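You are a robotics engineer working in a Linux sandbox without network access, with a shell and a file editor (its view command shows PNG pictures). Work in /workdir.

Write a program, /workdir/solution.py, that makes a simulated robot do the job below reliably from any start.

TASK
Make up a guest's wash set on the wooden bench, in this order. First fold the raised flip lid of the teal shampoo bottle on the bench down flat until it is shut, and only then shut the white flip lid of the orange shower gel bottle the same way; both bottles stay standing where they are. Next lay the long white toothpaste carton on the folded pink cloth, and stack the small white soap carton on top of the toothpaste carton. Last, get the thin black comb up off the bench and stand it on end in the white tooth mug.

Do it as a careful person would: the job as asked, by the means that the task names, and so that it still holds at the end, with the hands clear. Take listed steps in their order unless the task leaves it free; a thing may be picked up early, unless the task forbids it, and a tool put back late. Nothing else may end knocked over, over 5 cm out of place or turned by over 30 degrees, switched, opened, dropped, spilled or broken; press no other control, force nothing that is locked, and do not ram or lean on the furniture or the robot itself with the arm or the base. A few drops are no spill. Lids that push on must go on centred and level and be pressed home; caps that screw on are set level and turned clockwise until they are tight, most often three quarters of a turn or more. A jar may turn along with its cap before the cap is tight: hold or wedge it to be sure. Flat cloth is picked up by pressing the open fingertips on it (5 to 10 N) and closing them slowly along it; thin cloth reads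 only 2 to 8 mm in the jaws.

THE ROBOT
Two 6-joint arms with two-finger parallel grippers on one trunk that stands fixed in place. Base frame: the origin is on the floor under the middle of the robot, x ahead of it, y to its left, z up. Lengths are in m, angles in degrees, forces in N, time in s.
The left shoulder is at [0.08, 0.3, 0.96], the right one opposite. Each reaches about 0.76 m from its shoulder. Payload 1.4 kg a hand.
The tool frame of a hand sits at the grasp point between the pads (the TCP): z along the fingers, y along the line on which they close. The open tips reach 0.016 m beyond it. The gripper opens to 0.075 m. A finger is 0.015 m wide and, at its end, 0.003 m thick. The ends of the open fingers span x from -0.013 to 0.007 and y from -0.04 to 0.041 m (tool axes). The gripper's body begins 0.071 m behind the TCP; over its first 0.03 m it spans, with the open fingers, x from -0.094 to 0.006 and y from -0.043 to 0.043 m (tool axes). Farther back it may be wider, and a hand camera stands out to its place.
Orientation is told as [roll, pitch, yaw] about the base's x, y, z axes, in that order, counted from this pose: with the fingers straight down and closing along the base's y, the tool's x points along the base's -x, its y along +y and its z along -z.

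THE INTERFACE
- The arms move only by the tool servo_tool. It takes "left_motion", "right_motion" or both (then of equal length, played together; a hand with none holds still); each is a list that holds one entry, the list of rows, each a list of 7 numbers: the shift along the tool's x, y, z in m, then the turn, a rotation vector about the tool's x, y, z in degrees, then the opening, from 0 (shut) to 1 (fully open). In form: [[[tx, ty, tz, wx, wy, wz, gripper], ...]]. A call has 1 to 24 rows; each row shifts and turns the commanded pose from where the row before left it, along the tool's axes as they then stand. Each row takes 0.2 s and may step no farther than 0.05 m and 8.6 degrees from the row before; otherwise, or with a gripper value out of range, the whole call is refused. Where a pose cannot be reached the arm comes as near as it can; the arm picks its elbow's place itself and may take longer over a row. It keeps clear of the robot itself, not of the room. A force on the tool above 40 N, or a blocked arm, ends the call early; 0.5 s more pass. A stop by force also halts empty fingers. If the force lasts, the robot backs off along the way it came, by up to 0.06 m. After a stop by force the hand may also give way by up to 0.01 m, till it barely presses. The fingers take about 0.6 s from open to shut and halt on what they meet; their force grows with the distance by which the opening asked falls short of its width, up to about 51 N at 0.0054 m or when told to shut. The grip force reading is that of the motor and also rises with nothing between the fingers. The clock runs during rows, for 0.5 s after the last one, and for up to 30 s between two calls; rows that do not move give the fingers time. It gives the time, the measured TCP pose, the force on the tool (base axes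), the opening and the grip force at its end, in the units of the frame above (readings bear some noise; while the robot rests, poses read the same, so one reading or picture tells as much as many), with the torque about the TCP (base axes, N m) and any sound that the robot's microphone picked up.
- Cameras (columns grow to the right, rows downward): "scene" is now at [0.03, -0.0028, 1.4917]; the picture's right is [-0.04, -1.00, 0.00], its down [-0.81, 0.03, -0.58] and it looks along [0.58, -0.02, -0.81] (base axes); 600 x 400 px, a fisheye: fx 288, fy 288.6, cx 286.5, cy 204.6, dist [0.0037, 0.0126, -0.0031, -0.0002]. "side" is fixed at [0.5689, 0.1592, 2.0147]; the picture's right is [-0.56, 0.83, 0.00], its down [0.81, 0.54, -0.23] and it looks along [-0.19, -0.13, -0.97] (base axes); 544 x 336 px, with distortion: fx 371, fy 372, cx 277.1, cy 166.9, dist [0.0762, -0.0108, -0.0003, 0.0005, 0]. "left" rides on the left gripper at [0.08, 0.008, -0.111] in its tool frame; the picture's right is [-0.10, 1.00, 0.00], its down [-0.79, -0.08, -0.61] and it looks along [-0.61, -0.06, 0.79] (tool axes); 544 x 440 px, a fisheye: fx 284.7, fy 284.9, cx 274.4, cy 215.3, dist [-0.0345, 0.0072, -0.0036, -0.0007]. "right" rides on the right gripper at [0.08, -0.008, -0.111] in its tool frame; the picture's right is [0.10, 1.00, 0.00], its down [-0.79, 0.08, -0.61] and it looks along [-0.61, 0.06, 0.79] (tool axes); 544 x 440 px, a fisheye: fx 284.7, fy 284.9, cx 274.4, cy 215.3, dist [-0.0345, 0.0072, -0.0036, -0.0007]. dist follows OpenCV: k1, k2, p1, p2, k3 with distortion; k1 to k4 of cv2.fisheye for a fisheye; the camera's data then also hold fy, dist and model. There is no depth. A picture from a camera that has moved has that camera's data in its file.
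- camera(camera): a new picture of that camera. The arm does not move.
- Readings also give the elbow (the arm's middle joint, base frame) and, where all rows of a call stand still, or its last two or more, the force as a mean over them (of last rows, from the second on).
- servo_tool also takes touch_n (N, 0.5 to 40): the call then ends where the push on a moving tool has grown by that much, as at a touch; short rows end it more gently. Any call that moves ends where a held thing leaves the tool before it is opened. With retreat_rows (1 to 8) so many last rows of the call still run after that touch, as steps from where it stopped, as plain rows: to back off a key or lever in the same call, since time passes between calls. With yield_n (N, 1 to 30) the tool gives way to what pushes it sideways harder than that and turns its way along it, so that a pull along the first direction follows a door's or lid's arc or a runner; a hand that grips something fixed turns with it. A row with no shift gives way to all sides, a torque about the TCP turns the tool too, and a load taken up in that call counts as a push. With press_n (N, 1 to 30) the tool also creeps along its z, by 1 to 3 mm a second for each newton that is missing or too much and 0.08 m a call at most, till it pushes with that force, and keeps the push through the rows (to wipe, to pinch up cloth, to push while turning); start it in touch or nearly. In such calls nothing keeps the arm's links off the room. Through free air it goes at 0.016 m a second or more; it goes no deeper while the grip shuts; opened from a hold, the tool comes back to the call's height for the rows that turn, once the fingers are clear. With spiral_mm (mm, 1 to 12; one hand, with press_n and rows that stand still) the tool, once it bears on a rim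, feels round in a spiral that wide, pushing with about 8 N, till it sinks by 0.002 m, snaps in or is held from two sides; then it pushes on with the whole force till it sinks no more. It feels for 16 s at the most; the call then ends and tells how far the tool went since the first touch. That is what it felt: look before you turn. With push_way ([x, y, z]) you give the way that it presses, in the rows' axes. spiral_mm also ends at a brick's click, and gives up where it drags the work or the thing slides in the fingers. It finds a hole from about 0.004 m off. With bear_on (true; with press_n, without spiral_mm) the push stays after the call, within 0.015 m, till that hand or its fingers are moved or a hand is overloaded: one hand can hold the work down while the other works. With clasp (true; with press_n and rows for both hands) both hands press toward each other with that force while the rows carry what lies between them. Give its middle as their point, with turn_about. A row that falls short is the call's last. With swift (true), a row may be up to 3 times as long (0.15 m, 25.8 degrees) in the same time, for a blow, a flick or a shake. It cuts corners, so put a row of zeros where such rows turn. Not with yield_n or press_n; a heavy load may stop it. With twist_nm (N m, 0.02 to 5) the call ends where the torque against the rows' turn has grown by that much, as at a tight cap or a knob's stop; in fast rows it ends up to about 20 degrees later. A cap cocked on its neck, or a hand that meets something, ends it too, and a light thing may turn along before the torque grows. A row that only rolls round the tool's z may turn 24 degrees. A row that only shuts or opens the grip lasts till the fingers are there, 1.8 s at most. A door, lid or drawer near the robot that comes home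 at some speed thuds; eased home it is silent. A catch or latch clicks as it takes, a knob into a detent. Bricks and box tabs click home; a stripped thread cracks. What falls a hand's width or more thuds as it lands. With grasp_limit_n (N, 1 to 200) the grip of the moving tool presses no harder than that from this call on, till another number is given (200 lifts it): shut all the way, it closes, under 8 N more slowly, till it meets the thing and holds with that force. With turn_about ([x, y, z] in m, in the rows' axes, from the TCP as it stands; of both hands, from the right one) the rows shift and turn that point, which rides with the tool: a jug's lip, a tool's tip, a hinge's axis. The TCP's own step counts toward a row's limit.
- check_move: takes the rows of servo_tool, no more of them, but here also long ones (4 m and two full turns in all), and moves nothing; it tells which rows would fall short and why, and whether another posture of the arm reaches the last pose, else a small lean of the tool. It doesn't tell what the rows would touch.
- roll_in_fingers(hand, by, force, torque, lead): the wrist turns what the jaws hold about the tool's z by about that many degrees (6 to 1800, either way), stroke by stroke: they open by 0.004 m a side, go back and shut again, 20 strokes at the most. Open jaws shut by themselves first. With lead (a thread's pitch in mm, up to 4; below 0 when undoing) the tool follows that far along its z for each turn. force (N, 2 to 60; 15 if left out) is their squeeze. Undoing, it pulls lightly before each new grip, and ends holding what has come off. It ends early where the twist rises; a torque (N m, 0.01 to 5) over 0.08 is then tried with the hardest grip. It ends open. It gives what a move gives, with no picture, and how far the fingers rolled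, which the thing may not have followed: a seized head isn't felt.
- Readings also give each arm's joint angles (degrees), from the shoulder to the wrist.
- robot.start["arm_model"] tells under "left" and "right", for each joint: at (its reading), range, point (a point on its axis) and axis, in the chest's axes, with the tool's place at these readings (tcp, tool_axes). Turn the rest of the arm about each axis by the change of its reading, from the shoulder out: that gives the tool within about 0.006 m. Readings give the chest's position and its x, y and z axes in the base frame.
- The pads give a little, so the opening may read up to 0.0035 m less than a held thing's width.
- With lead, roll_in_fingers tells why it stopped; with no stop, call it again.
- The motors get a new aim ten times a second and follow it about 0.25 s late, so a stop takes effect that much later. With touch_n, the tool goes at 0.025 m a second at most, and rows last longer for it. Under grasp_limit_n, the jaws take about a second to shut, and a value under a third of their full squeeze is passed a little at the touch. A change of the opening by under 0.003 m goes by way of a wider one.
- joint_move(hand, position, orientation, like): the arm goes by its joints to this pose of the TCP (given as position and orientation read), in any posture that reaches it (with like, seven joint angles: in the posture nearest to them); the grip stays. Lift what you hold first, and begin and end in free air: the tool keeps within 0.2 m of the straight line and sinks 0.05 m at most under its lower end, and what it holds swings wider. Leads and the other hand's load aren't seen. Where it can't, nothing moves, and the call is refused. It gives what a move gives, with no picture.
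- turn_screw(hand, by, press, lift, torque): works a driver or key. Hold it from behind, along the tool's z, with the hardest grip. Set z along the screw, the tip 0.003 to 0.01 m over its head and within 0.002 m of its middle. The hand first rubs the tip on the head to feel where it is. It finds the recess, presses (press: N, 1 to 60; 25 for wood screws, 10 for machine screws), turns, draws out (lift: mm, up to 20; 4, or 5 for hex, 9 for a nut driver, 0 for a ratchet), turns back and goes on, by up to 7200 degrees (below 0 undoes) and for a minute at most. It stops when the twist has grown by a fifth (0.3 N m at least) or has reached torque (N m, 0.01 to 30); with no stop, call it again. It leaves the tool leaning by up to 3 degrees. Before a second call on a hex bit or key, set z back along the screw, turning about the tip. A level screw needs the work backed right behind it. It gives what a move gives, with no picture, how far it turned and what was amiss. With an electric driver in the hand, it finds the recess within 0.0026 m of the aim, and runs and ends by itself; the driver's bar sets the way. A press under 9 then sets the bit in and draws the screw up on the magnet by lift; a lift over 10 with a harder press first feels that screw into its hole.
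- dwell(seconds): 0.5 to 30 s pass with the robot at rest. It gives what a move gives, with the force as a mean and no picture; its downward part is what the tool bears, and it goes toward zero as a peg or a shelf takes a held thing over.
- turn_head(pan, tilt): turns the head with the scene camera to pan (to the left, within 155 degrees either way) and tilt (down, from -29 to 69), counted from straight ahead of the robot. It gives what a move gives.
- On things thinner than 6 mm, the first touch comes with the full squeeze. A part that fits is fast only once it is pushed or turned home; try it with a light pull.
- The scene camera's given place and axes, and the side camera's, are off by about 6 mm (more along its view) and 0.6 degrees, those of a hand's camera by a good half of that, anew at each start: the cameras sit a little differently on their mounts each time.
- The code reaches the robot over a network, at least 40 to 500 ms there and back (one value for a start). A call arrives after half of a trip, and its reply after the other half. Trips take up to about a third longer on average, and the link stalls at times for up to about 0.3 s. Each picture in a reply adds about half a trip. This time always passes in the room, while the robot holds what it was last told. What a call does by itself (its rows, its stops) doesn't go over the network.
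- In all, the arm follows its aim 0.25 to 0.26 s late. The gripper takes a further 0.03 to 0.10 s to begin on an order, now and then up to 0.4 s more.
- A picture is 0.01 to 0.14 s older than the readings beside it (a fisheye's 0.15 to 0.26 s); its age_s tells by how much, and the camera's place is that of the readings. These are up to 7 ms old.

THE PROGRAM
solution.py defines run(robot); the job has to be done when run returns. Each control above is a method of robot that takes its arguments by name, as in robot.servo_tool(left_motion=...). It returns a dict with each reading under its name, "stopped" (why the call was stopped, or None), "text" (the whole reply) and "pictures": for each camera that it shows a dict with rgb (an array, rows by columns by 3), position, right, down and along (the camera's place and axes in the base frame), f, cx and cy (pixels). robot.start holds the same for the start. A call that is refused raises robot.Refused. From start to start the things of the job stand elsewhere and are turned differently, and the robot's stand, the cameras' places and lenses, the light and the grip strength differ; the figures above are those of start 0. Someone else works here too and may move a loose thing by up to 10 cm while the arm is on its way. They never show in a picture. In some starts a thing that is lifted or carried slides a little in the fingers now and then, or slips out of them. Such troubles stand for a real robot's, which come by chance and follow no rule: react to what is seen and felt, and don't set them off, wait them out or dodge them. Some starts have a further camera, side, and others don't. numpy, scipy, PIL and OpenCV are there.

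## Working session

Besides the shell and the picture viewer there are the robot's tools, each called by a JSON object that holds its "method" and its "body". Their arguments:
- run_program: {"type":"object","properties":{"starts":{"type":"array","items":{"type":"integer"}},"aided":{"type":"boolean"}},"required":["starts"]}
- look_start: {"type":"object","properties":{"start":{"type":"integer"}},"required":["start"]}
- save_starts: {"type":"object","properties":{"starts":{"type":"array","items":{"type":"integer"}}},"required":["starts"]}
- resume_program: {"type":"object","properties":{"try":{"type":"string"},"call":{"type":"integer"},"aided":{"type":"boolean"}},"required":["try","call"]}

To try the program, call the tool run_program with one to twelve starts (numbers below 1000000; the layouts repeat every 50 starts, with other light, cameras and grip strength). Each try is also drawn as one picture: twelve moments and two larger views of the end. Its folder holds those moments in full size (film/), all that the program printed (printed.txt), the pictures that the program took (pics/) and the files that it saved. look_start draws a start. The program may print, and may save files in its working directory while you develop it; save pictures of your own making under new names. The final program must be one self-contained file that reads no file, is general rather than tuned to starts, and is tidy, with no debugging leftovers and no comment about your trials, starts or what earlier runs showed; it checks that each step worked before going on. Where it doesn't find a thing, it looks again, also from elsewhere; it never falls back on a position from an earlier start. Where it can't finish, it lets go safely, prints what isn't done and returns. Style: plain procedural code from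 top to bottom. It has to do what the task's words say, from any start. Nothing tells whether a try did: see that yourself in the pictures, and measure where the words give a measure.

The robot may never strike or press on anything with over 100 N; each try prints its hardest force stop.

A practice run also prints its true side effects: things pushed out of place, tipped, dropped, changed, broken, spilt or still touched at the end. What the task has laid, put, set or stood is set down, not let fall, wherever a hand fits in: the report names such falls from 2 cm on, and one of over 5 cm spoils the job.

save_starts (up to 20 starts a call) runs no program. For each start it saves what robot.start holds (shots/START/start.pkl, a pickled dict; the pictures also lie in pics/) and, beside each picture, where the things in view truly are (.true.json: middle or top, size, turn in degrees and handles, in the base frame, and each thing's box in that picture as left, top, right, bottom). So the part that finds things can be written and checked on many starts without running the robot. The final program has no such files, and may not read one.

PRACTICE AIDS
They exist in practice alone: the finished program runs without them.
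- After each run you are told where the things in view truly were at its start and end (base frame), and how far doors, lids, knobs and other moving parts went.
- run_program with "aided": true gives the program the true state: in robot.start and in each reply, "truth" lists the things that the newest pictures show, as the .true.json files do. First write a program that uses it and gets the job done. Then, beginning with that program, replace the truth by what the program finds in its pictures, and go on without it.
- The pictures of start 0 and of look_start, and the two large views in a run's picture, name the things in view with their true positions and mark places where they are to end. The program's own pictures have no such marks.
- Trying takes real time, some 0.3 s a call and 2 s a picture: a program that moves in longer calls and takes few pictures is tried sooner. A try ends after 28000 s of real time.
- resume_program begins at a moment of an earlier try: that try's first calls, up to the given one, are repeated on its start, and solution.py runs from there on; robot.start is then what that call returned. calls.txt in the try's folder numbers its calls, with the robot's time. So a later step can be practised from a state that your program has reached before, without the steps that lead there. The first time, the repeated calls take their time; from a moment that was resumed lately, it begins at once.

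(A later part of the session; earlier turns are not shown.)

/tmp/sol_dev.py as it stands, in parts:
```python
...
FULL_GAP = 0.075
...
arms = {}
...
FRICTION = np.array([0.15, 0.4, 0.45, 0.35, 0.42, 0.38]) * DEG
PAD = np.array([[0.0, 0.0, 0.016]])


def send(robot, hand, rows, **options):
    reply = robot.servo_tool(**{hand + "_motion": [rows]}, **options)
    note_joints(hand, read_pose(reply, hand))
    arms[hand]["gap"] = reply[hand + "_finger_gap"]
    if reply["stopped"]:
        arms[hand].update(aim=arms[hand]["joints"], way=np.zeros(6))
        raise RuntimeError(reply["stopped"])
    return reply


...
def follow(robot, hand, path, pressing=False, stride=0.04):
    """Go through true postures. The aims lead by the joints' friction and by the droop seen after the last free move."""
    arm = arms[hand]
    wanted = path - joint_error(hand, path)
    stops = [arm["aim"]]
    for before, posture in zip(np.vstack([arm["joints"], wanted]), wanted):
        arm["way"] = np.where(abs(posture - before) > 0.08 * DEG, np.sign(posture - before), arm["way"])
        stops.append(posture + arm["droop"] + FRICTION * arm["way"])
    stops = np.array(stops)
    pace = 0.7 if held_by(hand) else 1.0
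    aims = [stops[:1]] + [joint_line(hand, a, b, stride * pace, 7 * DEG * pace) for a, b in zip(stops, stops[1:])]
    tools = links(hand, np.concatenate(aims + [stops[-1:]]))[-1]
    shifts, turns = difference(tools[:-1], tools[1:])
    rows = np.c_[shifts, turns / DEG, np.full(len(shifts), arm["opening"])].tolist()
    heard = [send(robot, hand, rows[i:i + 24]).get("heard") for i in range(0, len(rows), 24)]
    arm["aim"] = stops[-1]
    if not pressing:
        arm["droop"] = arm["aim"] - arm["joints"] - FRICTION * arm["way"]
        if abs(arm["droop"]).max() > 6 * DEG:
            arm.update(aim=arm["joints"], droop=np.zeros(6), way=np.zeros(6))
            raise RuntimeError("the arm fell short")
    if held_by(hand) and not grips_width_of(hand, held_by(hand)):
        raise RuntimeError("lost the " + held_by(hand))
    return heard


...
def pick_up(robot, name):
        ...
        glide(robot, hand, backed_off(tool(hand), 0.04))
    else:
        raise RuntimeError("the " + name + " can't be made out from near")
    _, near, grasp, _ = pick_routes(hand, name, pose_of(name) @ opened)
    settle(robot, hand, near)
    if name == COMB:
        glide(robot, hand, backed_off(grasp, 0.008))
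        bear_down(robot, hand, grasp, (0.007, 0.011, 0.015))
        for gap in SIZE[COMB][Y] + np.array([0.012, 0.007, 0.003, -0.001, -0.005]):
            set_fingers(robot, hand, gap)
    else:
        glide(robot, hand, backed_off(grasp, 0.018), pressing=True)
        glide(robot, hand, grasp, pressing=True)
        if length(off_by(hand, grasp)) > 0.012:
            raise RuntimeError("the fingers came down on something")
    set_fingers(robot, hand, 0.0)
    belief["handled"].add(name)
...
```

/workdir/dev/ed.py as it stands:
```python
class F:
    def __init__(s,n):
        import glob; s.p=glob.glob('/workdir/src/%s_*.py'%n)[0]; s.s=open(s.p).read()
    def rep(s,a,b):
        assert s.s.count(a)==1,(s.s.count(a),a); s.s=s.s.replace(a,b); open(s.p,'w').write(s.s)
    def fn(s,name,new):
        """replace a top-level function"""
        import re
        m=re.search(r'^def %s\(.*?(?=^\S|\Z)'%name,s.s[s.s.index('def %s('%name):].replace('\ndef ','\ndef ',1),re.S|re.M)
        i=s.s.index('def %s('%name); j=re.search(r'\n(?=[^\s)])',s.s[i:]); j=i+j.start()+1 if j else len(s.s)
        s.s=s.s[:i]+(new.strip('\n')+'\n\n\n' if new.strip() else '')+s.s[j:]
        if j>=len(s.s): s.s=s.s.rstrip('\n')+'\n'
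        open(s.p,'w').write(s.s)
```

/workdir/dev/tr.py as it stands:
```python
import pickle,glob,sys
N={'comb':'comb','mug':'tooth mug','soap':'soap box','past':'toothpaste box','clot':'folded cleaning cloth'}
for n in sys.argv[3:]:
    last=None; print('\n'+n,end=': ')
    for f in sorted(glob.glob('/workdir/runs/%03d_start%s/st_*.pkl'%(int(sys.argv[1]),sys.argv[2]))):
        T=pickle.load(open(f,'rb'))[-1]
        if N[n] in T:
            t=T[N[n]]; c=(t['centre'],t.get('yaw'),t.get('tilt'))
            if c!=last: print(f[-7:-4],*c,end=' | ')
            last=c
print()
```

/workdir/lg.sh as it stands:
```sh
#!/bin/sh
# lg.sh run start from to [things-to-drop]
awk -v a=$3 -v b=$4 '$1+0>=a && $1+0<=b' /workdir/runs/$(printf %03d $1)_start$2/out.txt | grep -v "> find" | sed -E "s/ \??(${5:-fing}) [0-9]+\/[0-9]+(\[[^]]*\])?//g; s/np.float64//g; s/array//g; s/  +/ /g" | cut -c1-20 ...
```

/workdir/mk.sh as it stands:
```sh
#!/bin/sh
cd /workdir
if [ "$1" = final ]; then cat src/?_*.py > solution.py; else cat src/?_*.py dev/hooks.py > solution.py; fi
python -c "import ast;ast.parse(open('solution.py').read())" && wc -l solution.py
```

{"method": "run_program", "body": {"starts": [29,39,79,89,50,51,52,53], "aided": true}}

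```text
start 29: the program ran to its end; ended at 286 s after 140 calls; force stops 0; side effects: none; picture: runs/026_start29/film.png
truly, at the start (base frame, m): shampoo bottle flip lid middle [0.478, -0.1, 1.064], turned to 110.0 degrees (shut 0.0, open 150.0); shower gel bottle flip lid middle [0.48, 0.02, 1.044], turned to 110.0 degrees (shut 0.0, open 150.0); toothpaste box middle [0.555, 0.454, 0.869], turned 62.0 degrees; folded cleaning cloth middle [0.55, 0.22, 0.86], turned 90.0 degrees; soap box middle [0.415, 0.2, 0.867], turned 90.0 degrees; comb middle [0.418, -0.001, 0.852], turned 80.0 degrees; tooth mug middle [0.608, -0.198, 0.9], turned -120.0 degrees; shampoo bottle middle [0.51, -0.1, 0.947], turned 90.0 degrees; shower gel bottle middle [0.51, 0.02, 0.938], turned 90.0 degrees; sponge middle [0.72, -0.34, 0.866]; soap pump head middle [0.71, -0.11, 0.864], slid to -0.0 (shut 0.0, open 0.012); cleaning cupboard drawer middle [0.681, 0.49, 0.729], slid to 0.0 (shut 0.0, open 0.575); top drawer chest drawer middle [0.681, -0.51, 0.728], slid to 0.0 (shut 0.0, open 0.575); soap bottle middle [0.72, 0.08, 0.906], turned -90.0 degrees; basin plug middle [0.71, -0.54, 0.863], turned 90.0 degrees; soap pump middle [0.742, -0.041, 0.866], turned -30.0 degrees
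truly, at the end (base frame, m): shampoo bottle flip lid middle [0.51, -0.1, 1.05], turned to -0.0 degrees (shut 0.0, open 150.0); shower gel bottle flip lid middle [0.51, 0.02, 1.03], turned to -0.0 degrees (shut 0.0, open 150.0); toothpaste box middle [0.548, 0.222, 0.889], turned -40.0 degrees; folded cleaning cloth middle [0.55, 0.22, 0.86], turned 90.0 degrees; soap box middle [0.548, 0.226, 0.925], turned 140.0 degrees; comb middle [0.59, -0.202, 0.941], turned 12.0 degrees; tooth mug middle [0.608, -0.198, 0.9], turned -120.0 degrees
truly, parts that move: shampoo bottle flip lid turns from 0 (shut) to 150 (open) degrees: 110 at the start, -0 to 110 on the way, -0 at the end; shower gel bottle flip lid turns from 0 (shut) to 150 (open) degrees: 110 at the start, -0 to 110 on the way, -0 at the end; soap pump head slides from 0 (shut) to 12 (open) mm: -0 at the start, -0 to -0 on the way, -0 at the end; cleaning cupboard drawer slides from 0 (shut) to 575 (open) mm: 0 at the start, 0 to 0 on the way, 0 at the end; top drawer chest drawer slides from 0 (shut) to 575 (open) mm: 0 at the start, 0 to 0 on the way, 0 at the end; left soap cupboard door turns from 0 (shut) to 108 (open) degrees: 0 at the start, 0 to 0 on the way, 0 at the end; right soap cupboard door turns from 0 (shut) to 108 (open) degrees: 0 at the start, 0 to 0 on the way, 0 at the end
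The wash set is made up.

start 39: the program ran to its end; ended at 355 s after 154 calls; force stops 0; side effects: none; picture: runs/026_start39/film.png
truly, at the start (base frame, m): shampoo bottle flip lid middle [0.428, -0.2, 1.064], turned to 110.0 degrees (shut 0.0, open 150.0); shower gel bottle flip lid middle [0.43, -0.08, 1.044], turned to 110.0 degrees (shut 0.0, open 150.0); toothpaste box middle [0.495, 0.385, 0.869], turned -161.0 degrees; folded cleaning cloth middle [0.584, 0.161, 0.86], turned -13.0 degrees; soap box middle [0.365, 0.1, 0.867], turned 90.0 degrees; comb middle [0.361, -0.175, 0.852], turned -103.0 degrees; tooth mug middle [0.563, -0.257, 0.9], turned -169.0 degrees; shampoo bottle middle [0.46, -0.2, 0.947], turned 90.0 degrees; shower gel bottle middle [0.46, -0.08, 0.938], turned 90.0 degrees; soap pump head middle [0.66, -0.21, 0.864], slid to -0.0 (shut 0.0, open 0.012); cleaning cupboard drawer middle [0.631, 0.39, 0.729], slid to 0.0 (shut 0.0, open 0.575); sponge middle [0.67, -0.44, 0.866]; soap pump middle [0.692, -0.141, 0.866], turned -30.0 degrees; right soap cupboard door middle [0.387, -0.234, 0.461], turned to 0.0 degrees (shut 0.0, open 108.0)
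truly, at the end (base frame, m): shampoo bottle flip lid middle [0.46, -0.2, 1.05], turned to -0.0 degrees (shut 0.0, open 150.0); shower gel bottle flip lid middle [0.46, -0.08, 1.03], turned to -0.0 degrees (shut 0.0, open 150.0); toothpaste box middle [0.586, 0.159, 0.889], turned 168.0 degrees; folded cleaning cloth middle [0.584, 0.161, 0.86], turned -13.0 degrees; soap box middle [0.587, 0.16, 0.925], turned 168.0 degrees; comb middle [0.55, -0.27, 0.941], turned -134.0 degrees; tooth mug middle [0.563, -0.257, 0.9], turned -169.0 degrees
truly, parts that move: shampoo bottle flip lid turns from 0 (shut) to 150 (open) degrees: 110 at the start, -0 to 110 on the way, -0 at the end; shower gel bottle flip lid turns from 0 (shut) to 150 (open) degrees: 110 at the start, -0 to 110 on the way, -0 at the end; soap pump head slides from 0 (shut) to 12 (open) mm: -0 at the start, -0 to -0 on the way, -0 at the end; cleaning cupboard drawer slides from 0 (shut) to 575 (open) mm: 0 at the start, 0 to 0 on the way, 0 at the end; right soap cupboard door turns from 0 (shut) to 108 (open) degrees: 0 at the start, 0 to 0 on the way, 0 at the end; left soap cupboard door turns from 0 (shut) to 108 (open) degrees: 0 at the start, 0 to 0 on the way, 0 at the end
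The wash set is made up.

start 79: the program ran to its end; ended at 326 s after 147 calls; force stops 0; side effects: none; picture: runs/026_start79/film.png
truly, at the start (base frame, m): shampoo bottle flip lid middle [0.478, -0.1, 1.064], turned to 110.0 degrees (shut 0.0, open 150.0); shower gel bottle flip lid middle [0.48, 0.02, 1.044], turned to 110.0 degrees (shut 0.0, open 150.0); toothpaste box middle [0.555, 0.454, 0.869], turned 62.0 degrees; folded cleaning cloth middle [0.55, 0.22, 0.86], turned 90.0 degrees; soap box middle [0.415, 0.2, 0.867], turned 90.0 degrees; comb middle [0.418, -0.001, 0.852], turned 80.0 degrees; tooth mug middle [0.608, -0.198, 0.9], turned -120.0 degrees; shampoo bottle middle [0.51, -0.1, 0.947], turned 90.0 degrees; shower gel bottle middle [0.51, 0.02, 0.938], turned 90.0 degrees; sponge middle [0.72, -0.34, 0.866]; soap pump head middle [0.71, -0.11, 0.864], slid to -0.0 (shut 0.0, open 0.012); cleaning cupboard drawer middle [0.681, 0.49, 0.729], slid to 0.0 (shut 0.0, open 0.575); top drawer chest drawer middle [0.681, -0.51, 0.728], slid to 0.0 (shut 0.0, open 0.575); soap bottle middle [0.72, 0.08, 0.906], turned -90.0 degrees; basin plug middle [0.71, -0.54, 0.863], turned 90.0 degrees; soap pump middle [0.742, -0.041, 0.866], turned -30.0 degrees
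truly, at the end (base frame, m): shampoo bottle flip lid middle [0.51, -0.1, 1.05], turned to -0.0 degrees (shut 0.0, open 150.0); shower gel bottle flip lid middle [0.51, 0.02, 1.03], turned to -0.0 degrees (shut 0.0, open 150.0); toothpaste box middle [0.546, 0.222, 0.889], turned -40.0 degrees; folded cleaning cloth middle [0.55, 0.22, 0.86], turned 90.0 degrees; soap box middle [0.546, 0.223, 0.925], turned 140.0 degrees; comb middle [0.59, -0.2, 0.941], turned 6.0 degrees; tooth mug middle [0.608, -0.198, 0.9], turned -120.0 degrees
truly, parts that move: shampoo bottle flip lid turns from 0 (shut) to 150 (open) degrees: 110 at the start, -0 to 110 on the way, -0 at the end; shower gel bottle flip lid turns from 0 (shut) to 150 (open) degrees: 110 at the start, -0 to 110 on the way, -0 at the end; soap pump head slides from 0 (shut) to 12 (open) mm: -0 at the start, -0 to -0 on the way, -0 at the end; cleaning cupboard drawer slides from 0 (shut) to 575 (open) mm: 0 at the start, 0 to 0 on the way, 0 at the end; top drawer chest drawer slides from 0 (shut) to 575 (open) mm: 0 at the start, 0 to 0 on the way, 0 at the end; left soap cupboard door turns from 0 (shut) to 108 (open) degrees: 0 at the start, 0 to 0 on the way, 0 at the end; right soap cupboard door turns from 0 (shut) to 108 (open) degrees: 0 at the start, 0 to 0 on the way, 0 at the end
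The wash set is made up.

start 89: the program ran to its end; ended at 327 s after 156 calls; force stops 0; side effects: none; picture: runs/026_start89/film.png
truly, at the start (base frame, m): shampoo bottle flip lid middle [0.428, -0.2, 1.064], turned to 110.0 degrees (shut 0.0, open 150.0); shower gel bottle flip lid middle [0.43, -0.08, 1.044], turned to 110.0 degrees (shut 0.0, open 150.0); toothpaste box middle [0.495, 0.385, 0.869], turned -161.0 degrees; folded cleaning cloth middle [0.584, 0.161, 0.86], turned -13.0 degrees; soap box middle [0.365, 0.1, 0.867], turned 90.0 degrees; comb middle [0.361, -0.175, 0.852], turned -103.0 degrees; tooth mug middle [0.563, -0.257, 0.9], turned -169.0 degrees; shampoo bottle middle [0.46, -0.2, 0.947], turned 90.0 degrees; shower gel bottle middle [0.46, -0.08, 0.938], turned 90.0 degrees; soap pump head middle [0.66, -0.21, 0.864], slid to -0.0 (shut 0.0, open 0.012); cleaning cupboard drawer middle [0.631, 0.39, 0.729], slid to 0.0 (shut 0.0, open 0.575); sponge middle [0.67, -0.44, 0.866]; soap pump middle [0.692, -0.141, 0.866], turned -30.0 degrees; right soap cupboard door middle [0.387, -0.234, 0.461], turned to 0.0 degrees (shut 0.0, open 108.0)
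truly, at the end (base frame, m): shampoo bottle flip lid middle [0.46, -0.2, 1.05], turned to -0.0 degrees (shut 0.0, open 150.0); shower gel bottle flip lid middle [0.46, -0.08, 1.03], turned to -0.0 degrees (shut 0.0, open 150.0); toothpaste box middle [0.588, 0.162, 0.889], turned 167.0 degrees; folded cleaning cloth middle [0.584, 0.161, 0.86], turned -13.0 degrees; soap box middle [0.587, 0.164, 0.925], turned 167.0 degrees; comb middle [0.55, -0.269, 0.941], turned -137.0 degrees; tooth mug middle [0.563, -0.257, 0.9], turned -169.0 degrees
truly, parts that move: shampoo bottle flip lid turns from 0 (shut) to 150 (open) degrees: 110 at the start, -0 to 110 on the way, -0 at the end; shower gel bottle flip lid turns from 0 (shut) to 150 (open) degrees: 110 at the start, -0 to 110 on the way, -0 at the end; soap pump head slides from 0 (shut) to 12 (open) mm: -0 at the start, -0 to -0 on the way, -0 at the end; cleaning cupboard drawer slides from 0 (shut) to 575 (open) mm: 0 at the start, 0 to 0 on the way, 0 at the end; right soap cupboard door turns from 0 (shut) to 108 (open) degrees: 0 at the start, 0 to 0 on the way, 0 at the end
Trouble at 84 the soap carton isn't where it was
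The wash set is made up.

start 50: the program ran to its end; ended at 314 s after 154 calls; force stops 0; side effects: none; picture: runs/026_start50/film.png
truly, at the start (base frame, m): shampoo bottle flip lid middle [0.478, -0.1, 1.064], turned to 110.0 degrees (shut 0.0, open 150.0); shower gel bottle flip lid middle [0.48, 0.02, 1.044], turned to 110.0 degrees (shut 0.0, open 150.0); toothpaste box middle [0.464, 0.471, 0.869], turned 40.0 degrees; folded cleaning cloth middle [0.575, 0.254, 0.86], turned 33.0 degrees; soap box middle [0.415, 0.2, 0.867], turned 90.0 degrees; comb middle [0.409, -0.104, 0.852], turned -87.0 degrees; tooth mug middle [0.512, -0.249, 0.9], turned 41.0 degrees; shampoo bottle middle [0.51, -0.1, 0.947], turned 90.0 degrees; shower gel bottle middle [0.51, 0.02, 0.938], turned 90.0 degrees; cleaning cupboard drawer middle [0.681, 0.49, 0.729], slid to 0.0 (shut 0.0, open 0.575); soap bottle middle [0.72, 0.08, 0.906], turned -90.0 degrees; sponge middle [0.72, -0.34, 0.866]; soap refill bottle middle [0.81, 0.36, 0.951], turned -100.0 degrees; soap pump head middle [0.71, -0.11, 0.864], slid to -0.0 (shut 0.0, open 0.012); bottle cap middle [0.81, 0.36, 1.048], turned -100.0 degrees
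truly, at the end (base frame, m): shampoo bottle flip lid middle [0.51, -0.1, 1.05], turned to -0.0 degrees (shut 0.0, open 150.0); shower gel bottle flip lid middle [0.51, 0.02, 1.03], turned to -0.0 degrees (shut 0.0, open 150.0); toothpaste box middle [0.574, 0.255, 0.889], turned -6.0 degrees; folded cleaning cloth middle [0.575, 0.254, 0.86], turned 33.0 degrees; soap box middle [0.575, 0.255, 0.925], turned 174.0 degrees; comb middle [0.495, -0.257, 0.941], turned -155.0 degrees; tooth mug middle [0.512, -0.249, 0.9], turned 41.0 degrees
truly, parts that move: shampoo bottle flip lid turns from 0 (shut) to 150 (open) degrees: 110 at the start, -0 to 110 on the way, -0 at the end; shower gel bottle flip lid turns from 0 (shut) to 150 (open) degrees: 110 at the start, -0 to 110 on the way, -0 at the end; cleaning cupboard drawer slides from 0 (shut) to 575 (open) mm: 0 at the start, 0 to 0 on the way, 0 at the end; soap pump head slides from 0 (shut) to 12 (open) mm: -0 at the start, -0 to -0 on the way, -0 at the end; left soap cupboard door turns from 0 (shut) to 108 (open) degrees: 0 at the start, 0 to 0 on the way, 0 at the end; right soap cupboard door turns from 0 (shut) to 108 (open) degrees: 0 at the start, 0 to 0 on the way, 0 at the end; top drawer chest drawer slides from 0 (shut) to 575 (open) mm: 0 at the start, 0 to 0 on the way, 0 at the end
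Trouble at 58 stopped in row 2 (left hand): the held thing left the tool; the commanded pose is now the measured one
The wash set is made up.

start 51: the program ran to its end; ended at 1009 s after 414 calls; force stops 0; side effects: comb is still touched; picture: runs/026_start51/film.png
truly, at the start (base frame, m): shampoo bottle flip lid middle [0.578, -0.25, 1.064], turned to 110.0 degrees (shut 0.0, open 150.0); shower gel bottle flip lid middle [0.58, -0.13, 1.044], turned to 110.0 degrees (shut 0.0, open 150.0); toothpaste box middle [0.555, 0.293, 0.869], turned 6.0 degrees; folded cleaning cloth middle [0.728, 0.098, 0.86], turned 89.0 degrees; soap box middle [0.515, 0.05, 0.867], turned 90.0 degrees; comb middle [0.551, -0.173, 0.852], turned -92.0 degrees; tooth mug middle [0.561, -0.391, 0.9], turned -22.0 degrees; shampoo bottle middle [0.61, -0.25, 0.947], turned 90.0 degrees; shower gel bottle middle [0.61, -0.13, 0.938], turned 90.0 degrees; soap pump head middle [0.81, -0.26, 0.864], slid to -0.0 (shut 0.0, open 0.012); cleaning cupboard drawer middle [0.781, 0.34, 0.729], slid to 0.0 (shut 0.0, open 0.575); soap pump middle [0.842, -0.191, 0.866], turned -30.0 degrees; right soap cupboard door middle [0.537, -0.284, 0.461], turned to 0.0 degrees (shut 0.0, open 108.0)
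truly, at the end (base frame, m): shampoo bottle flip lid middle [0.61, -0.25, 1.05], turned to -0.0 degrees (shut 0.0, open 150.0); shower gel bottle flip lid middle [0.61, -0.13, 1.03], turned to -0.0 degrees (shut 0.0, open 150.0); toothpaste box middle [0.701, 0.106, 0.889], turned -22.0 degrees; folded cleaning cloth middle [0.728, 0.098, 0.86], turned 89.0 degrees; soap box middle [0.685, 0.115, 0.925], turned 157.0 degrees; comb middle [0.141, -0.507, 0.956], turned -70.0 degrees; tooth mug middle [0.561, -0.391, 0.9], turned -22.0 degrees; hand towel middle [-0.198, 0.682, 1.02], its own corners [[-0.342, 0.666, 0.868], [-0.057, 0.669, 0.871], [-0.061, 0.701, 0.898], [-0.338, 0.692, 0.9]], 7% lying open
truly, parts that move: shampoo bottle flip lid turns from 0 (shut) to 150 (open) degrees: 110 at the start, -0 to 110 on the way, -0 at the end; shower gel bottle flip lid turns from 0 (shut) to 150 (open) degrees: 110 at the start, -0 to 110 on the way, -0 at the end; soap pump head slides from 0 (shut) to 12 (open) mm: -0 at the start, -0 to -0 on the way, -0 at the end; cleaning cupboard drawer slides from 0 (shut) to 575 (open) mm: 0 at the start, 0 to 0 on the way, 0 at the end; right soap cupboard door turns from 0 (shut) to 108 (open) degrees: 0 at the start, 0 to 0 on the way, 0 at the end; left soap cupboard door turns from 0 (shut) to 108 (open) degrees: 0 at the start, 0 to 0 on the way, 0 at the end; pump sleeve turns from 0 (shut) to 360 (open) degrees: 0 at the start, 0 to 0 on the way, 0 at the end
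Trouble at 133 stopped in row 2 (right hand): the held thing left the tool; the commanded pose is now the measured one
Trouble at 166 can't find the comb
Trouble at 197 can't find the comb
Trouble at 228 can't find the comb
Trouble at 259 can't find the comb
Trouble at 290 can't find the comb
Trouble at 321 can't find the comb
Trouble at 352 can't find the comb
Trouble at 383 can't find the comb
Trouble at 414 can't find the comb
Not done: stand the comb in the mug

start 52: the program ran to its end; ended at 1012 s after 406 calls; force stops 0; side effects: comb on the floor; comb was dropped, not set down; picture: runs/026_start52/film.png
truly, at the start (base frame, m): shampoo bottle flip lid middle [0.578, -0.15, 1.064], turned to 110.0 degrees (shut 0.0, open 150.0); shower gel bottle flip lid middle [0.58, -0.03, 1.044], turned to 110.0 degrees (shut 0.0, open 150.0); toothpaste box middle [0.607, 0.358, 0.869], turned 179.0 degrees; folded cleaning cloth middle [0.65, 0.17, 0.86], turned 90.0 degrees; soap box middle [0.515, 0.15, 0.867], turned 90.0 degrees; comb middle [0.525, -0.057, 0.852], turned -98.0 degrees; tooth mug middle [0.697, -0.282, 0.9], turned -94.0 degrees; shampoo bottle middle [0.61, -0.15, 0.947], turned 90.0 degrees; shower gel bottle middle [0.61, -0.03, 0.938], turned 90.0 degrees; sponge middle [0.82, -0.39, 0.866]; soap pump head middle [0.81, -0.16, 0.864], slid to -0.0 (shut 0.0, open 0.012); cleaning cupboard drawer middle [0.781, 0.44, 0.729], slid to 0.0 (shut 0.0, open 0.575)
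truly, at the end (base frame, m): shampoo bottle flip lid middle [0.61, -0.15, 1.05], turned to -0.0 degrees (shut 0.0, open 150.0); shower gel bottle flip lid middle [0.61, -0.03, 1.03], turned to -0.0 degrees (shut 0.0, open 150.0); toothpaste box middle [0.651, 0.171, 0.889], turned 140.0 degrees; folded cleaning cloth middle [0.65, 0.17, 0.86], turned 90.0 degrees; soap box middle [0.653, 0.171, 0.925], turned 149.0 degrees; comb middle [0.088, -0.538, 0.002], turned 17.0 degrees; tooth mug middle [0.697, -0.282, 0.9], turned -94.0 degrees; hand towel middle [-0.198, 0.782, 1.02], its own corners [[-0.342, 0.766, 0.868], [-0.057, 0.769, 0.871], [-0.061, 0.801, 0.898], [-0.338, 0.792, 0.9]], 7% lying open
truly, parts that move: shampoo bottle flip lid turns from 0 (shut) to 150 (open) degrees: 110 at the start, -0 to 110 on the way, -0 at the end; shower gel bottle flip lid turns from 0 (shut) to 150 (open) degrees: 110 at the start, -0 to 110 on the way, -0 at the end; soap pump head slides from 0 (shut) to 12 (open) mm: -0 at the start, -0 to -0 on the way, -0 at the end; cleaning cupboard drawer slides from 0 (shut) to 575 (open) mm: 0 at the start, 0 to 0 on the way, 0 at the end; pump sleeve turns from 0 (shut) to 360 (open) degrees: -0 at the start, -0 to -0 on the way, -0 at the end; left soap cupboard door turns from 0 (shut) to 108 (open) degrees: 0 at the start, 0 to 0 on the way, 0 at the end; right soap cupboard door turns from 0 (shut) to 108 (open) degrees: 0 at the start, 0 to 0 on the way, 0 at the end; top drawer chest drawer slides from 0 (shut) to 575 (open) mm: 0 at the start, 0 to 0 on the way, 0 at the end
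Trouble at 128 stopped in row 2 (right hand): the held thing left the tool; the commanded pose is now the measured one
Trouble at 161 can't find the comb
Trouble at 192 can't find the comb
Trouble at 223 can't find the comb
Trouble at 254 can't find the comb
Trouble at 282 stopped in row 22 (right hand): the held thing left the tool; the commanded pose is now the measured one
Trouble at 313 can't find the comb
Trouble at 344 can't find the comb
Trouble at 375 can't find the comb
Trouble at 406 can't find the comb
Not done: stand the comb in the mug

start 53: the program ran to its end; ended at 306 s after 153 calls; force stops 0; side effects: none; picture: runs/026_start53/film.png
truly, at the start (base frame, m): shampoo bottle flip lid middle [0.578, -0.15, 1.064], turned to 110.0 degrees (shut 0.0, open 150.0); shower gel bottle flip lid middle [0.58, -0.03, 1.044], turned to 110.0 degrees (shut 0.0, open 150.0); toothpaste box middle [0.576, 0.399, 0.869], turned 53.0 degrees; folded cleaning cloth middle [0.667, 0.186, 0.86], turned -94.0 degrees; soap box middle [0.515, 0.15, 0.867], turned 90.0 degrees; comb middle [0.509, -0.061, 0.852], turned -93.0 degrees; tooth mug middle [0.567, -0.384, 0.9], turned 142.0 degrees; shampoo bottle middle [0.61, -0.15, 0.947], turned 90.0 degrees; shower gel bottle middle [0.61, -0.03, 0.938], turned 90.0 degrees; sponge middle [0.82, -0.39, 0.866]; soap pump head middle [0.81, -0.16, 0.864], slid to -0.0 (shut 0.0, open 0.012); cleaning cupboard drawer middle [0.781, 0.44, 0.729], slid to 0.0 (shut 0.0, open 0.575)
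truly, at the end (base frame, m): shampoo bottle flip lid middle [0.61, -0.15, 1.05], turned to -0.0 degrees (shut 0.0, open 150.0); shower gel bottle flip lid middle [0.61, -0.03, 1.03], turned to -0.0 degrees (shut 0.0, open 150.0); toothpaste box middle [0.67, 0.184, 0.889], turned -24.0 degrees; folded cleaning cloth middle [0.667, 0.186, 0.86], turned -94.0 degrees; soap box middle [0.661, 0.185, 0.925], turned 155.0 degrees; comb middle [0.548, -0.384, 0.941], turned -179.0 degrees; tooth mug middle [0.567, -0.384, 0.9], turned 142.0 degrees; hand towel middle [-0.198, 0.782, 1.02], its own corners [[-0.342, 0.766, 0.868], [-0.057, 0.769, 0.871], [-0.061, 0.801, 0.898], [-0.338, 0.792, 0.9]], 7% lying open
truly, parts that move: shampoo bottle flip lid turns from 0 (shut) to 150 (open) degrees: 110 at the start, -0 to 110 on the way, -0 at the end; shower gel bottle flip lid turns from 0 (shut) to 150 (open) degrees: 110 at the start, -0 to 110 on the way, -0 at the end; soap pump head slides from 0 (shut) to 12 (open) mm: -0 at the start, -0 to -0 on the way, -0 at the end; cleaning cupboard drawer slides from 0 (shut) to 575 (open) mm: 0 at the start, 0 to 0 on the way, 0 at the end; left soap cupboard door turns from 0 (shut) to 108 (open) degrees: 0 at the start, 0 to 0 on the way, 0 at the end; right soap cupboard door turns from 0 (shut) to 108 (open) degrees: 0 at the start, 0 to 0 on the way, 0 at the end; top drawer chest drawer slides from 0 (shut) to 575 (open) mm: 0 at the start, 0 to 0 on the way, 0 at the end
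Trouble at 53 the toothpaste carton isn't where it was
The wash set is made up.
```

```bash
cd /workdir && ./lg.sh 26 51 105 142 'teal|oran|fing|clot|past|soap'; echo; ./lg.sh 26 52 105 136 'teal|oran|fing|clot|past|soap'; python dev/tr.py 26 51 comb | tail -22
```

```text
106 look l f1 ?mug 8/8[-0 -1 1] ?comb 5/7[-0 -1 -0 -0d] 
106 = free_path ('l', 1, ([70., 0., 85., 85., 0., 0.]))
108 look s f2 mug 35/36[-0 -2 1] comb 31/37[-0 -1 -0 -0d] 
108 = rests_on (np.True_, 'past', ([ -7.3, -29.2, 22.3]))
108 = rests_on (np.True_, 'soap', ([-15.5, 2.5, 35.8]))
108 # -> True cpu 6
108 # stand_comb comb
109 look s f3 mug 35/36[-0 -2 1] comb 31/37[-0 -1 -0 -0d] 
109 = plan_transfer [ 55.1 -17.4] 88: inf left False False
109 = plan_transfer [ 51.6 -17.3] 88: 1.8 right x-60 yaw168 roll0 lean-15 False
109 > rake_comb right
110 = set_fingers r 0.010 -> 0.0101
110 = free_path ('r', 1, ([14., 17., 92., 22., 1., 1.]))
112 look r f1 mug 16/16[-1 -2 1] comb 96/100[-1 -1 -0 -0d] 
113 = settle (([0.7, 0.5, 1.2]), (0.3))
114 look r f3 comb 109/126[-1 -2 -0 -0d] 
115 = settle (([-1.2, 1.2, -0.6]), (0.5))
116 = bear_down (True, ([2.1, 0.3, 0.6]))
118 = free_path ('r', 2, ([-70., 0., 85., 85., 0., 0.]))
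120 look s f1 mug 35/36[-2 -2 1] comb 37/37[-1 -2 -0 0d] 
120 = plan_transfer [ 52.3 -17.5] 88: 3.4 right x-60 yaw168 roll0 lean-15 False
121 look s f1 mug 35/36[-2 -2 1] comb 37/37[-1 -2 -0 0d] 
121 > pick_up comb
121 = plan_transfer [ 52.3 -17.5] 88: 3.3 right x-60 yaw168 roll0 lean-15 False
122 = set_fingers r 0.058 -> 0.0580
122 = free_path ('r', 1, ([ -5., 34., 58., 85., -15., 100.]))
124 look r f3 comb 62/71[-1 -2 -0 0d] 
125 = settle (([ 0.2, -1. , -0.5]), (0.5))
126 look r f3 ?mug 7/7[-3 -2 1] comb 79/91[-2 -2 -0 0d] 
127 = settle (([-0.6, -0.7, -0.5]), (0.5))
129 = bear_down (True, ([-0.3, 0.6, -0.4]))
130 = set_fingers r 0.052 -> 0.0524
131 = set_fingers r 0.047 -> 0.0473
132 = set_fingers r 0.043 -> 0.0434
133 !! servo_tool stopped stopped in row 2 (right hand): the held thing left the tool; the commanded pose is now the measured one heard None
133 TROUBLE stopped in row 2 (right hand): the held thing left the tool; the commanded pose is now the measured one ['stand_comb', 'transfer', 'pick_up', 'set_fingers', 'send']
133 # g
133 > clear_hands
134 = free_path ('r', 2, ([-70., 0., 85., 85., 0., 0.]))
135 # -> None cpu 0
135 # stand_comb comb
136 look s f2 mug 36/36[-3 -2 1] ?comb 0/37[381 323 -107] MISSING comb
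138 look s f3 mug 35/36[-3 -2 1] ?comb 0/37[381 323 -107] MISSING comb
140 look s f4 mug 36/36[-3 -3 1] ?comb 0/37[381 322 -107] MISSING comb
142 look s f3 mug 34/36[-3 -3 1] ?comb 0/37[381 322 -107] MISSING comb
142 = free_path ('l', 1, ([14., 33., 57., 67., 18., 30.]))

106 = bear_down (True, ([ 2.5, -2.5, 1.2]))
107 = set_fingers l 0.075 -> 0.0748
109 look l f1 comb 20/21[-3 -2 -0 0d] 
109 = free_path ('l', 1, ([70., 0., 85., 85., 0., 0.]))
111 look s f1 mug 36/36[-2 -3 0] comb 36/37[-3 -2 -0 0d] 
111 = rests_on (np.True_, 'past', ([-0.6, 1.8, 22.5]))
111 = rests_on (np.True_, 'soap', ([ 3.9, 1.7, 35.9]))
111 # -> True cpu 5
111 # stand_comb comb
112 look s f1 mug 36/36[-2 -3 0] comb 37/37[-3 -2 -0 0d] 
112 = plan_transfer [52.2 -5.9] 82: 2.4 right x-60 yaw180 roll0 lean-32 False
113 look s f1 mug 36/36[-2 -3 0] comb 36/37[-3 -2 -0 0d] 
113 > pick_up comb
113 = plan_transfer [52.2 -5.9] 82: 2.4 right x-60 yaw180 roll0 lean-32 False
114 = set_fingers r 0.058 -> 0.0582
114 = free_path ('r', 1, ([ 3., 33., 68., 72., -31., 103.]))
116 look r f3 mug 32/36[-2 -3 0] comb 67/81[-3 -2 -0 0d] 
119 = settle (([ 0.1, 1.4, -3.4]), (0.2))
120 look r f3 mug 10/13[-2 -3 0] comb 78/98[-3 -2 -0 0d] 
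122 = settle (([ 0.2, -0.2, -0.7]), (0.5))
124 = bear_down (True, ([ 1.5, -0.3, -0. ]))
125 = set_fingers r 0.052 -> 0.0523
126 = set_fingers r 0.047 -> 0.0473
127 = set_fingers r 0.043 -> 0.0435
128 !! servo_tool stopped stopped in row 2 (right hand): the held thing left the tool; the commanded pose is now the measured one heard None
128 TROUBLE stopped in row 2 (right hand): the held thing left the tool; the commanded pose is now the measured one ['stand_comb', 'transfer', 'pick_up', 'set_fingers', 'send']
128 # g
128 > clear_hands
129 = free_path ('r', 1, ([-70., 0., 85., 85., 0., 0.]))
130 # -> None cpu 0
130 # stand_comb comb
131 look s f2 mug 35/36[-2 -3 0] ?comb 0/37[372 453 -92] MISSING comb
133 look s f4 mug 36/36[-2 -3 0] ?comb 0/37[372 453 -92] MISSING comb
135 look s f4 mug 36/36[-2 -3 0] ?comb 0/37[372 453 -91] MISSING comb

comb: 006 [0.551, -0.173, 0.852] -92.0 0 | 120 [0.524, -0.173, 0.852] -92.0 0 | 136 [0.141, -0.498, 0.959] -70.0 26 | 140 [0.141, -0.497, 0.959] -70.0 26 | 150 [0.47, -0.202, 0.891] -40.0 55 | 153 [0.41, -0.347, 0.957] 7.0 45 | 156 [0.14, -0.501, 0.957] -70.0 25 | 159 [0.14, -0.5, 0.957] -70.0 25 | 162 [0.455, -0.06, 0.923] -18.0 45 | 165 [0.451, -0.153, 0.889] 10.0 55 | 167 [0.14, -0.503, 0.958] -70.0 26 | 169 [0.14, -0.503, 0.959] -70.0 26 | 178 [0.14, -0.504, 0.959] -70.0 26 | 181 [0.471, -0.201, 0.892] -40.0 55 | 184 [0.41, -0.35, 0.957] 7.0 45 | 187 [0.142, -0.5, 0.957] -70.0 26 | 190 [0.141, -0.5, 0.957] -70.0 26 | 193 [0.456, -0.063, 0.922] -17.0 45 | 196 [0.451, -0.154, 0.89] 10.0 55 | 198 [0.141, -0.502, 0.959] -70.0 25 | 204 [0.141, -0.502, 0.959] -70.0 26 | 206 [0.141, -0.502, 0.96] -70.0 26 | 212 [0.469, -0.203, 0.892] -40.0 55 | 215 [0.41, -0.351, 0.958] 7.0 45 | 218 [0.141, -0.501, 0.957] -70.0 25 | 221 [0.141, -0.5, 0.956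] -70.0 25 | 224 [0.454, -0.062, 0.924] -18.0 46 | 227 [0.451, -0.155, 0.89] 10.0 55 | 229 [0.143, -0.504, 0.96] -70.0 26 | 237 [0.143, -0.504, 0.961] -70.0 26 | 240 [0.142, -0.504, 0.961] -70.0 26 | 243 [0.471, -0.205, 0.89] -40.0 55 | 246 [0.411, -0.35, 0.957] 7.0 46 | 249 [0.141, -0.501, 0.957] -70.0 25 | 255 [0.456, -0.063, 0.922] -18.0 46 | 258 [0.453, -0.155, 0.891] 10.0 55 | 260 [0.142, -0.503, 0.958] -69.0 26 | 271 [0.142, -0.503, 0.959] -69.0 26 | 274 [0.471, -0.202, 0.894] -41.0 55 | 277 [0.413, -0.349, 0.957] 7.0 46 | 280 [0.142, -0.498, 0.956] -70.0 26 | 283 [0.141, -0.498, 0.955] -70.0 26 | 286 [0.456, -0.063, 0.921] -17.0 45 | 289 [0.449, -0.155, 0.891] 10.0 55 | 291 [0.143, -0.506, 0.956] -69.0 26 | 293 [0.143, -0.506, 0.957] -69.0 26 | 297 [0.143, -0.506, 0.957] -70.0 26 | 299 [0.143, -0.506, 0.957] -70.0 27 | 302 [0.143, -0.506, 0.958] -70.0 27 | 305 [0.469, -0.205, 0.89] -40.0 55 | 308 [0.409, -0.35, 0.957] 7.0 46 | 311 [0.142, -0.502, 0.957] -70.0 25 | 317 [0.453, -0.063, 0.92] -18.0 45 | 320 [0.45, -0.153, 0.89] 10.0 55 | 322 [0.142, -0.504, 0.958] -70.0 26 | 326 [0.142, -0.504, 0.959] -70.0 26 | 330 [0.142, -0.505, 0.959] -70.0 26 | 336 [0.473, -0.204, 0.891] -41.0 56 | 339 [0.41, -0.348, 0.957] 7.0 46 | 342 [0.142, -0.504, 0.957] -70.0 26 | 345 [0.141, -0.503, 0.957] -70.0 26 | 348 [0.455, -0.061, 0.923] -18.0 46 | 351 [0.449, -0.153, 0.891] 9.0 55 | 353 [0.142, -0.506, 0.958] -70.0 27 | 364 [0.141, -0.506, 0.958] -70.0 27 | 367 [0.47, -0.201, 0.892] -41.0 56 | 370 [0.41, -0.349, 0.957] 7.0 46 | 373 [0.142, -0.504, 0.956] -70.0 26 | 376 [0.142, -0.503, 0.956] -70.0 26 | 379 [0.454, -0.06, 0.922] -18.0 46 | 382 [0.45, -0.154, 0.89] 10.0 56 | 384 [0.142, -0.505, 0.957] -70.0 26 | 390 [0.142, -0.506, 0.957] -70.0 27 | 392 [0.142, -0.506, 0.958] -70.0 27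 | 398 [0.47, -0.201, 0.891] -40.0 56 | 401 [0.411, -0.35, 0.957] 7.0 46 | 404 [0.141, -0.503, 0.957] -70.0 26 | 410 [0.453, -0.059, 0.922] -18.0 46 | 413 [0.449, -0.152, 0.891] 10.0 56 | 
```

View /workdir/runs/026_start51/film.png

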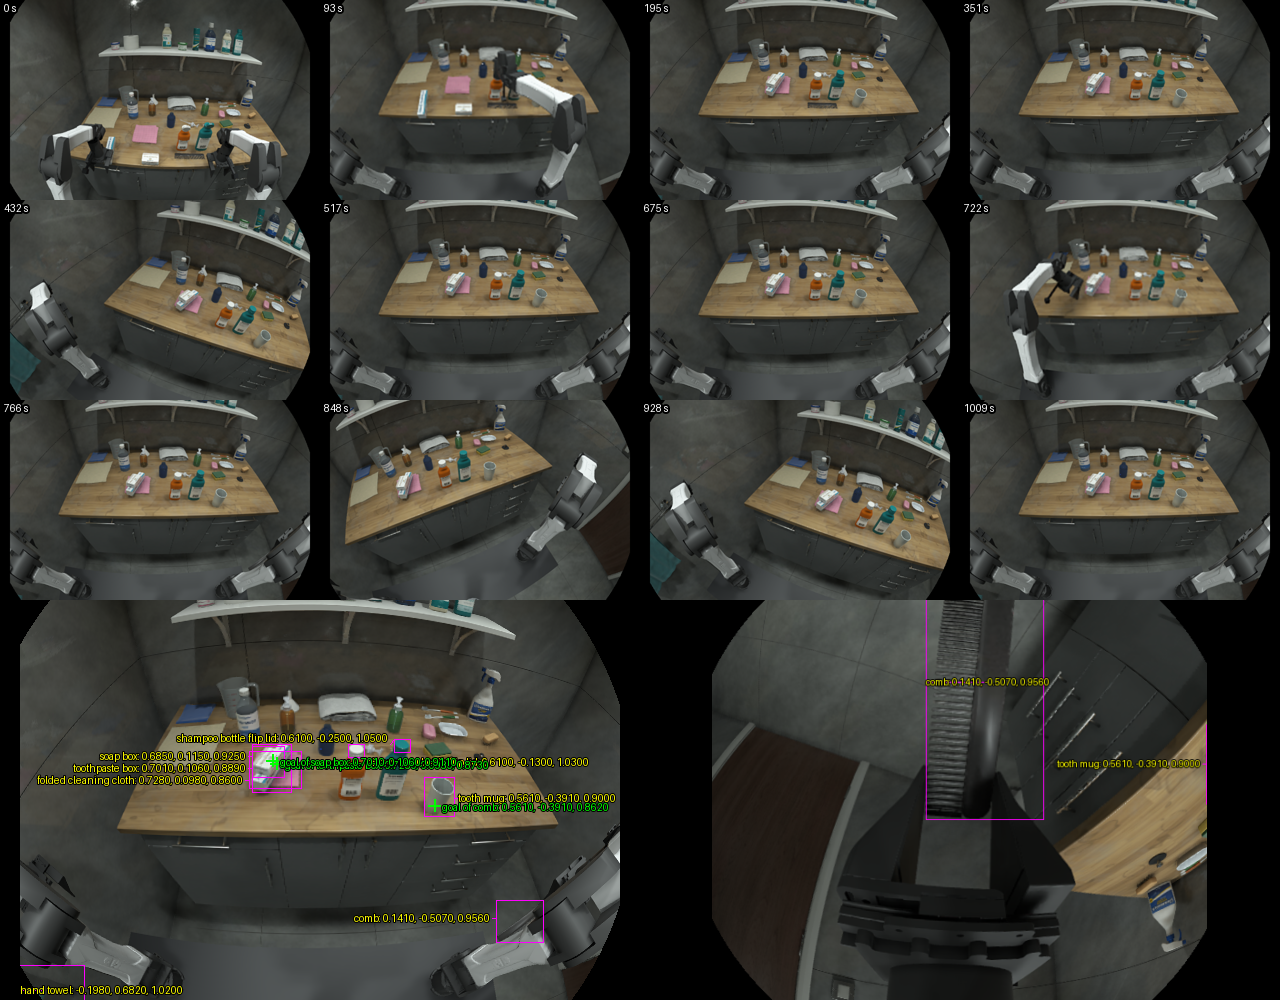

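```bash
cd /workdir && export OPENBLAS_NUM_THREADS=1 && python - <<'E'
exec(open('/workdir/dev/ed.py').read())
e=F('e')
e.rep('''        arms[hand].update(aim=arms[hand]["joints"], way=np.zeros(6))
        raise RuntimeError(reply["stopped"])
    return reply
''','''        arms[hand].update(aim=arms[hand]["joints"], way=np.zeros(6))
    return reply
''')
e.rep('''    heard = [send(robot, hand, rows[i:i + 24]).get("heard") for i in range(0, len(rows), 24)]
''','''    heard = []
    for first in range(0, len(rows), 24):
        reply = send(robot, hand, rows[first:first + 24])
        heard.append(reply.get("heard"))
        if reply["stopped"]:
            raise RuntimeError(reply["stopped"])
''')
e.fn('set_fingers','''
def set_fingers(robot, hand, gap):
    arms[hand]["opening"] = gap / FULL_GAP
    for _ in range(2):
        if not send(robot, hand, [[0, 0, 0, 0, 0, 0, gap / FULL_GAP]] * 2, grasp_limit_n=GRIP_FORCE)["stopped"]:
            break
''')
e.rep('''PAD = np.array([[0.0, 0.0, 0.016]])
''','''PAD = np.array([[0.0, 0.0, 0.016]])
GRIP_FORCE = 30
''')
f=F('f')
f.rep('''np.array([0.012, 0.007, 0.003, -0.001, -0.005])''','''np.array([0.012, 0.007, 0.003, -0.003])''')
E
./mk.sh; cp solution.py /tmp/sol_dev.py
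```

```text
1625 solution.py
```

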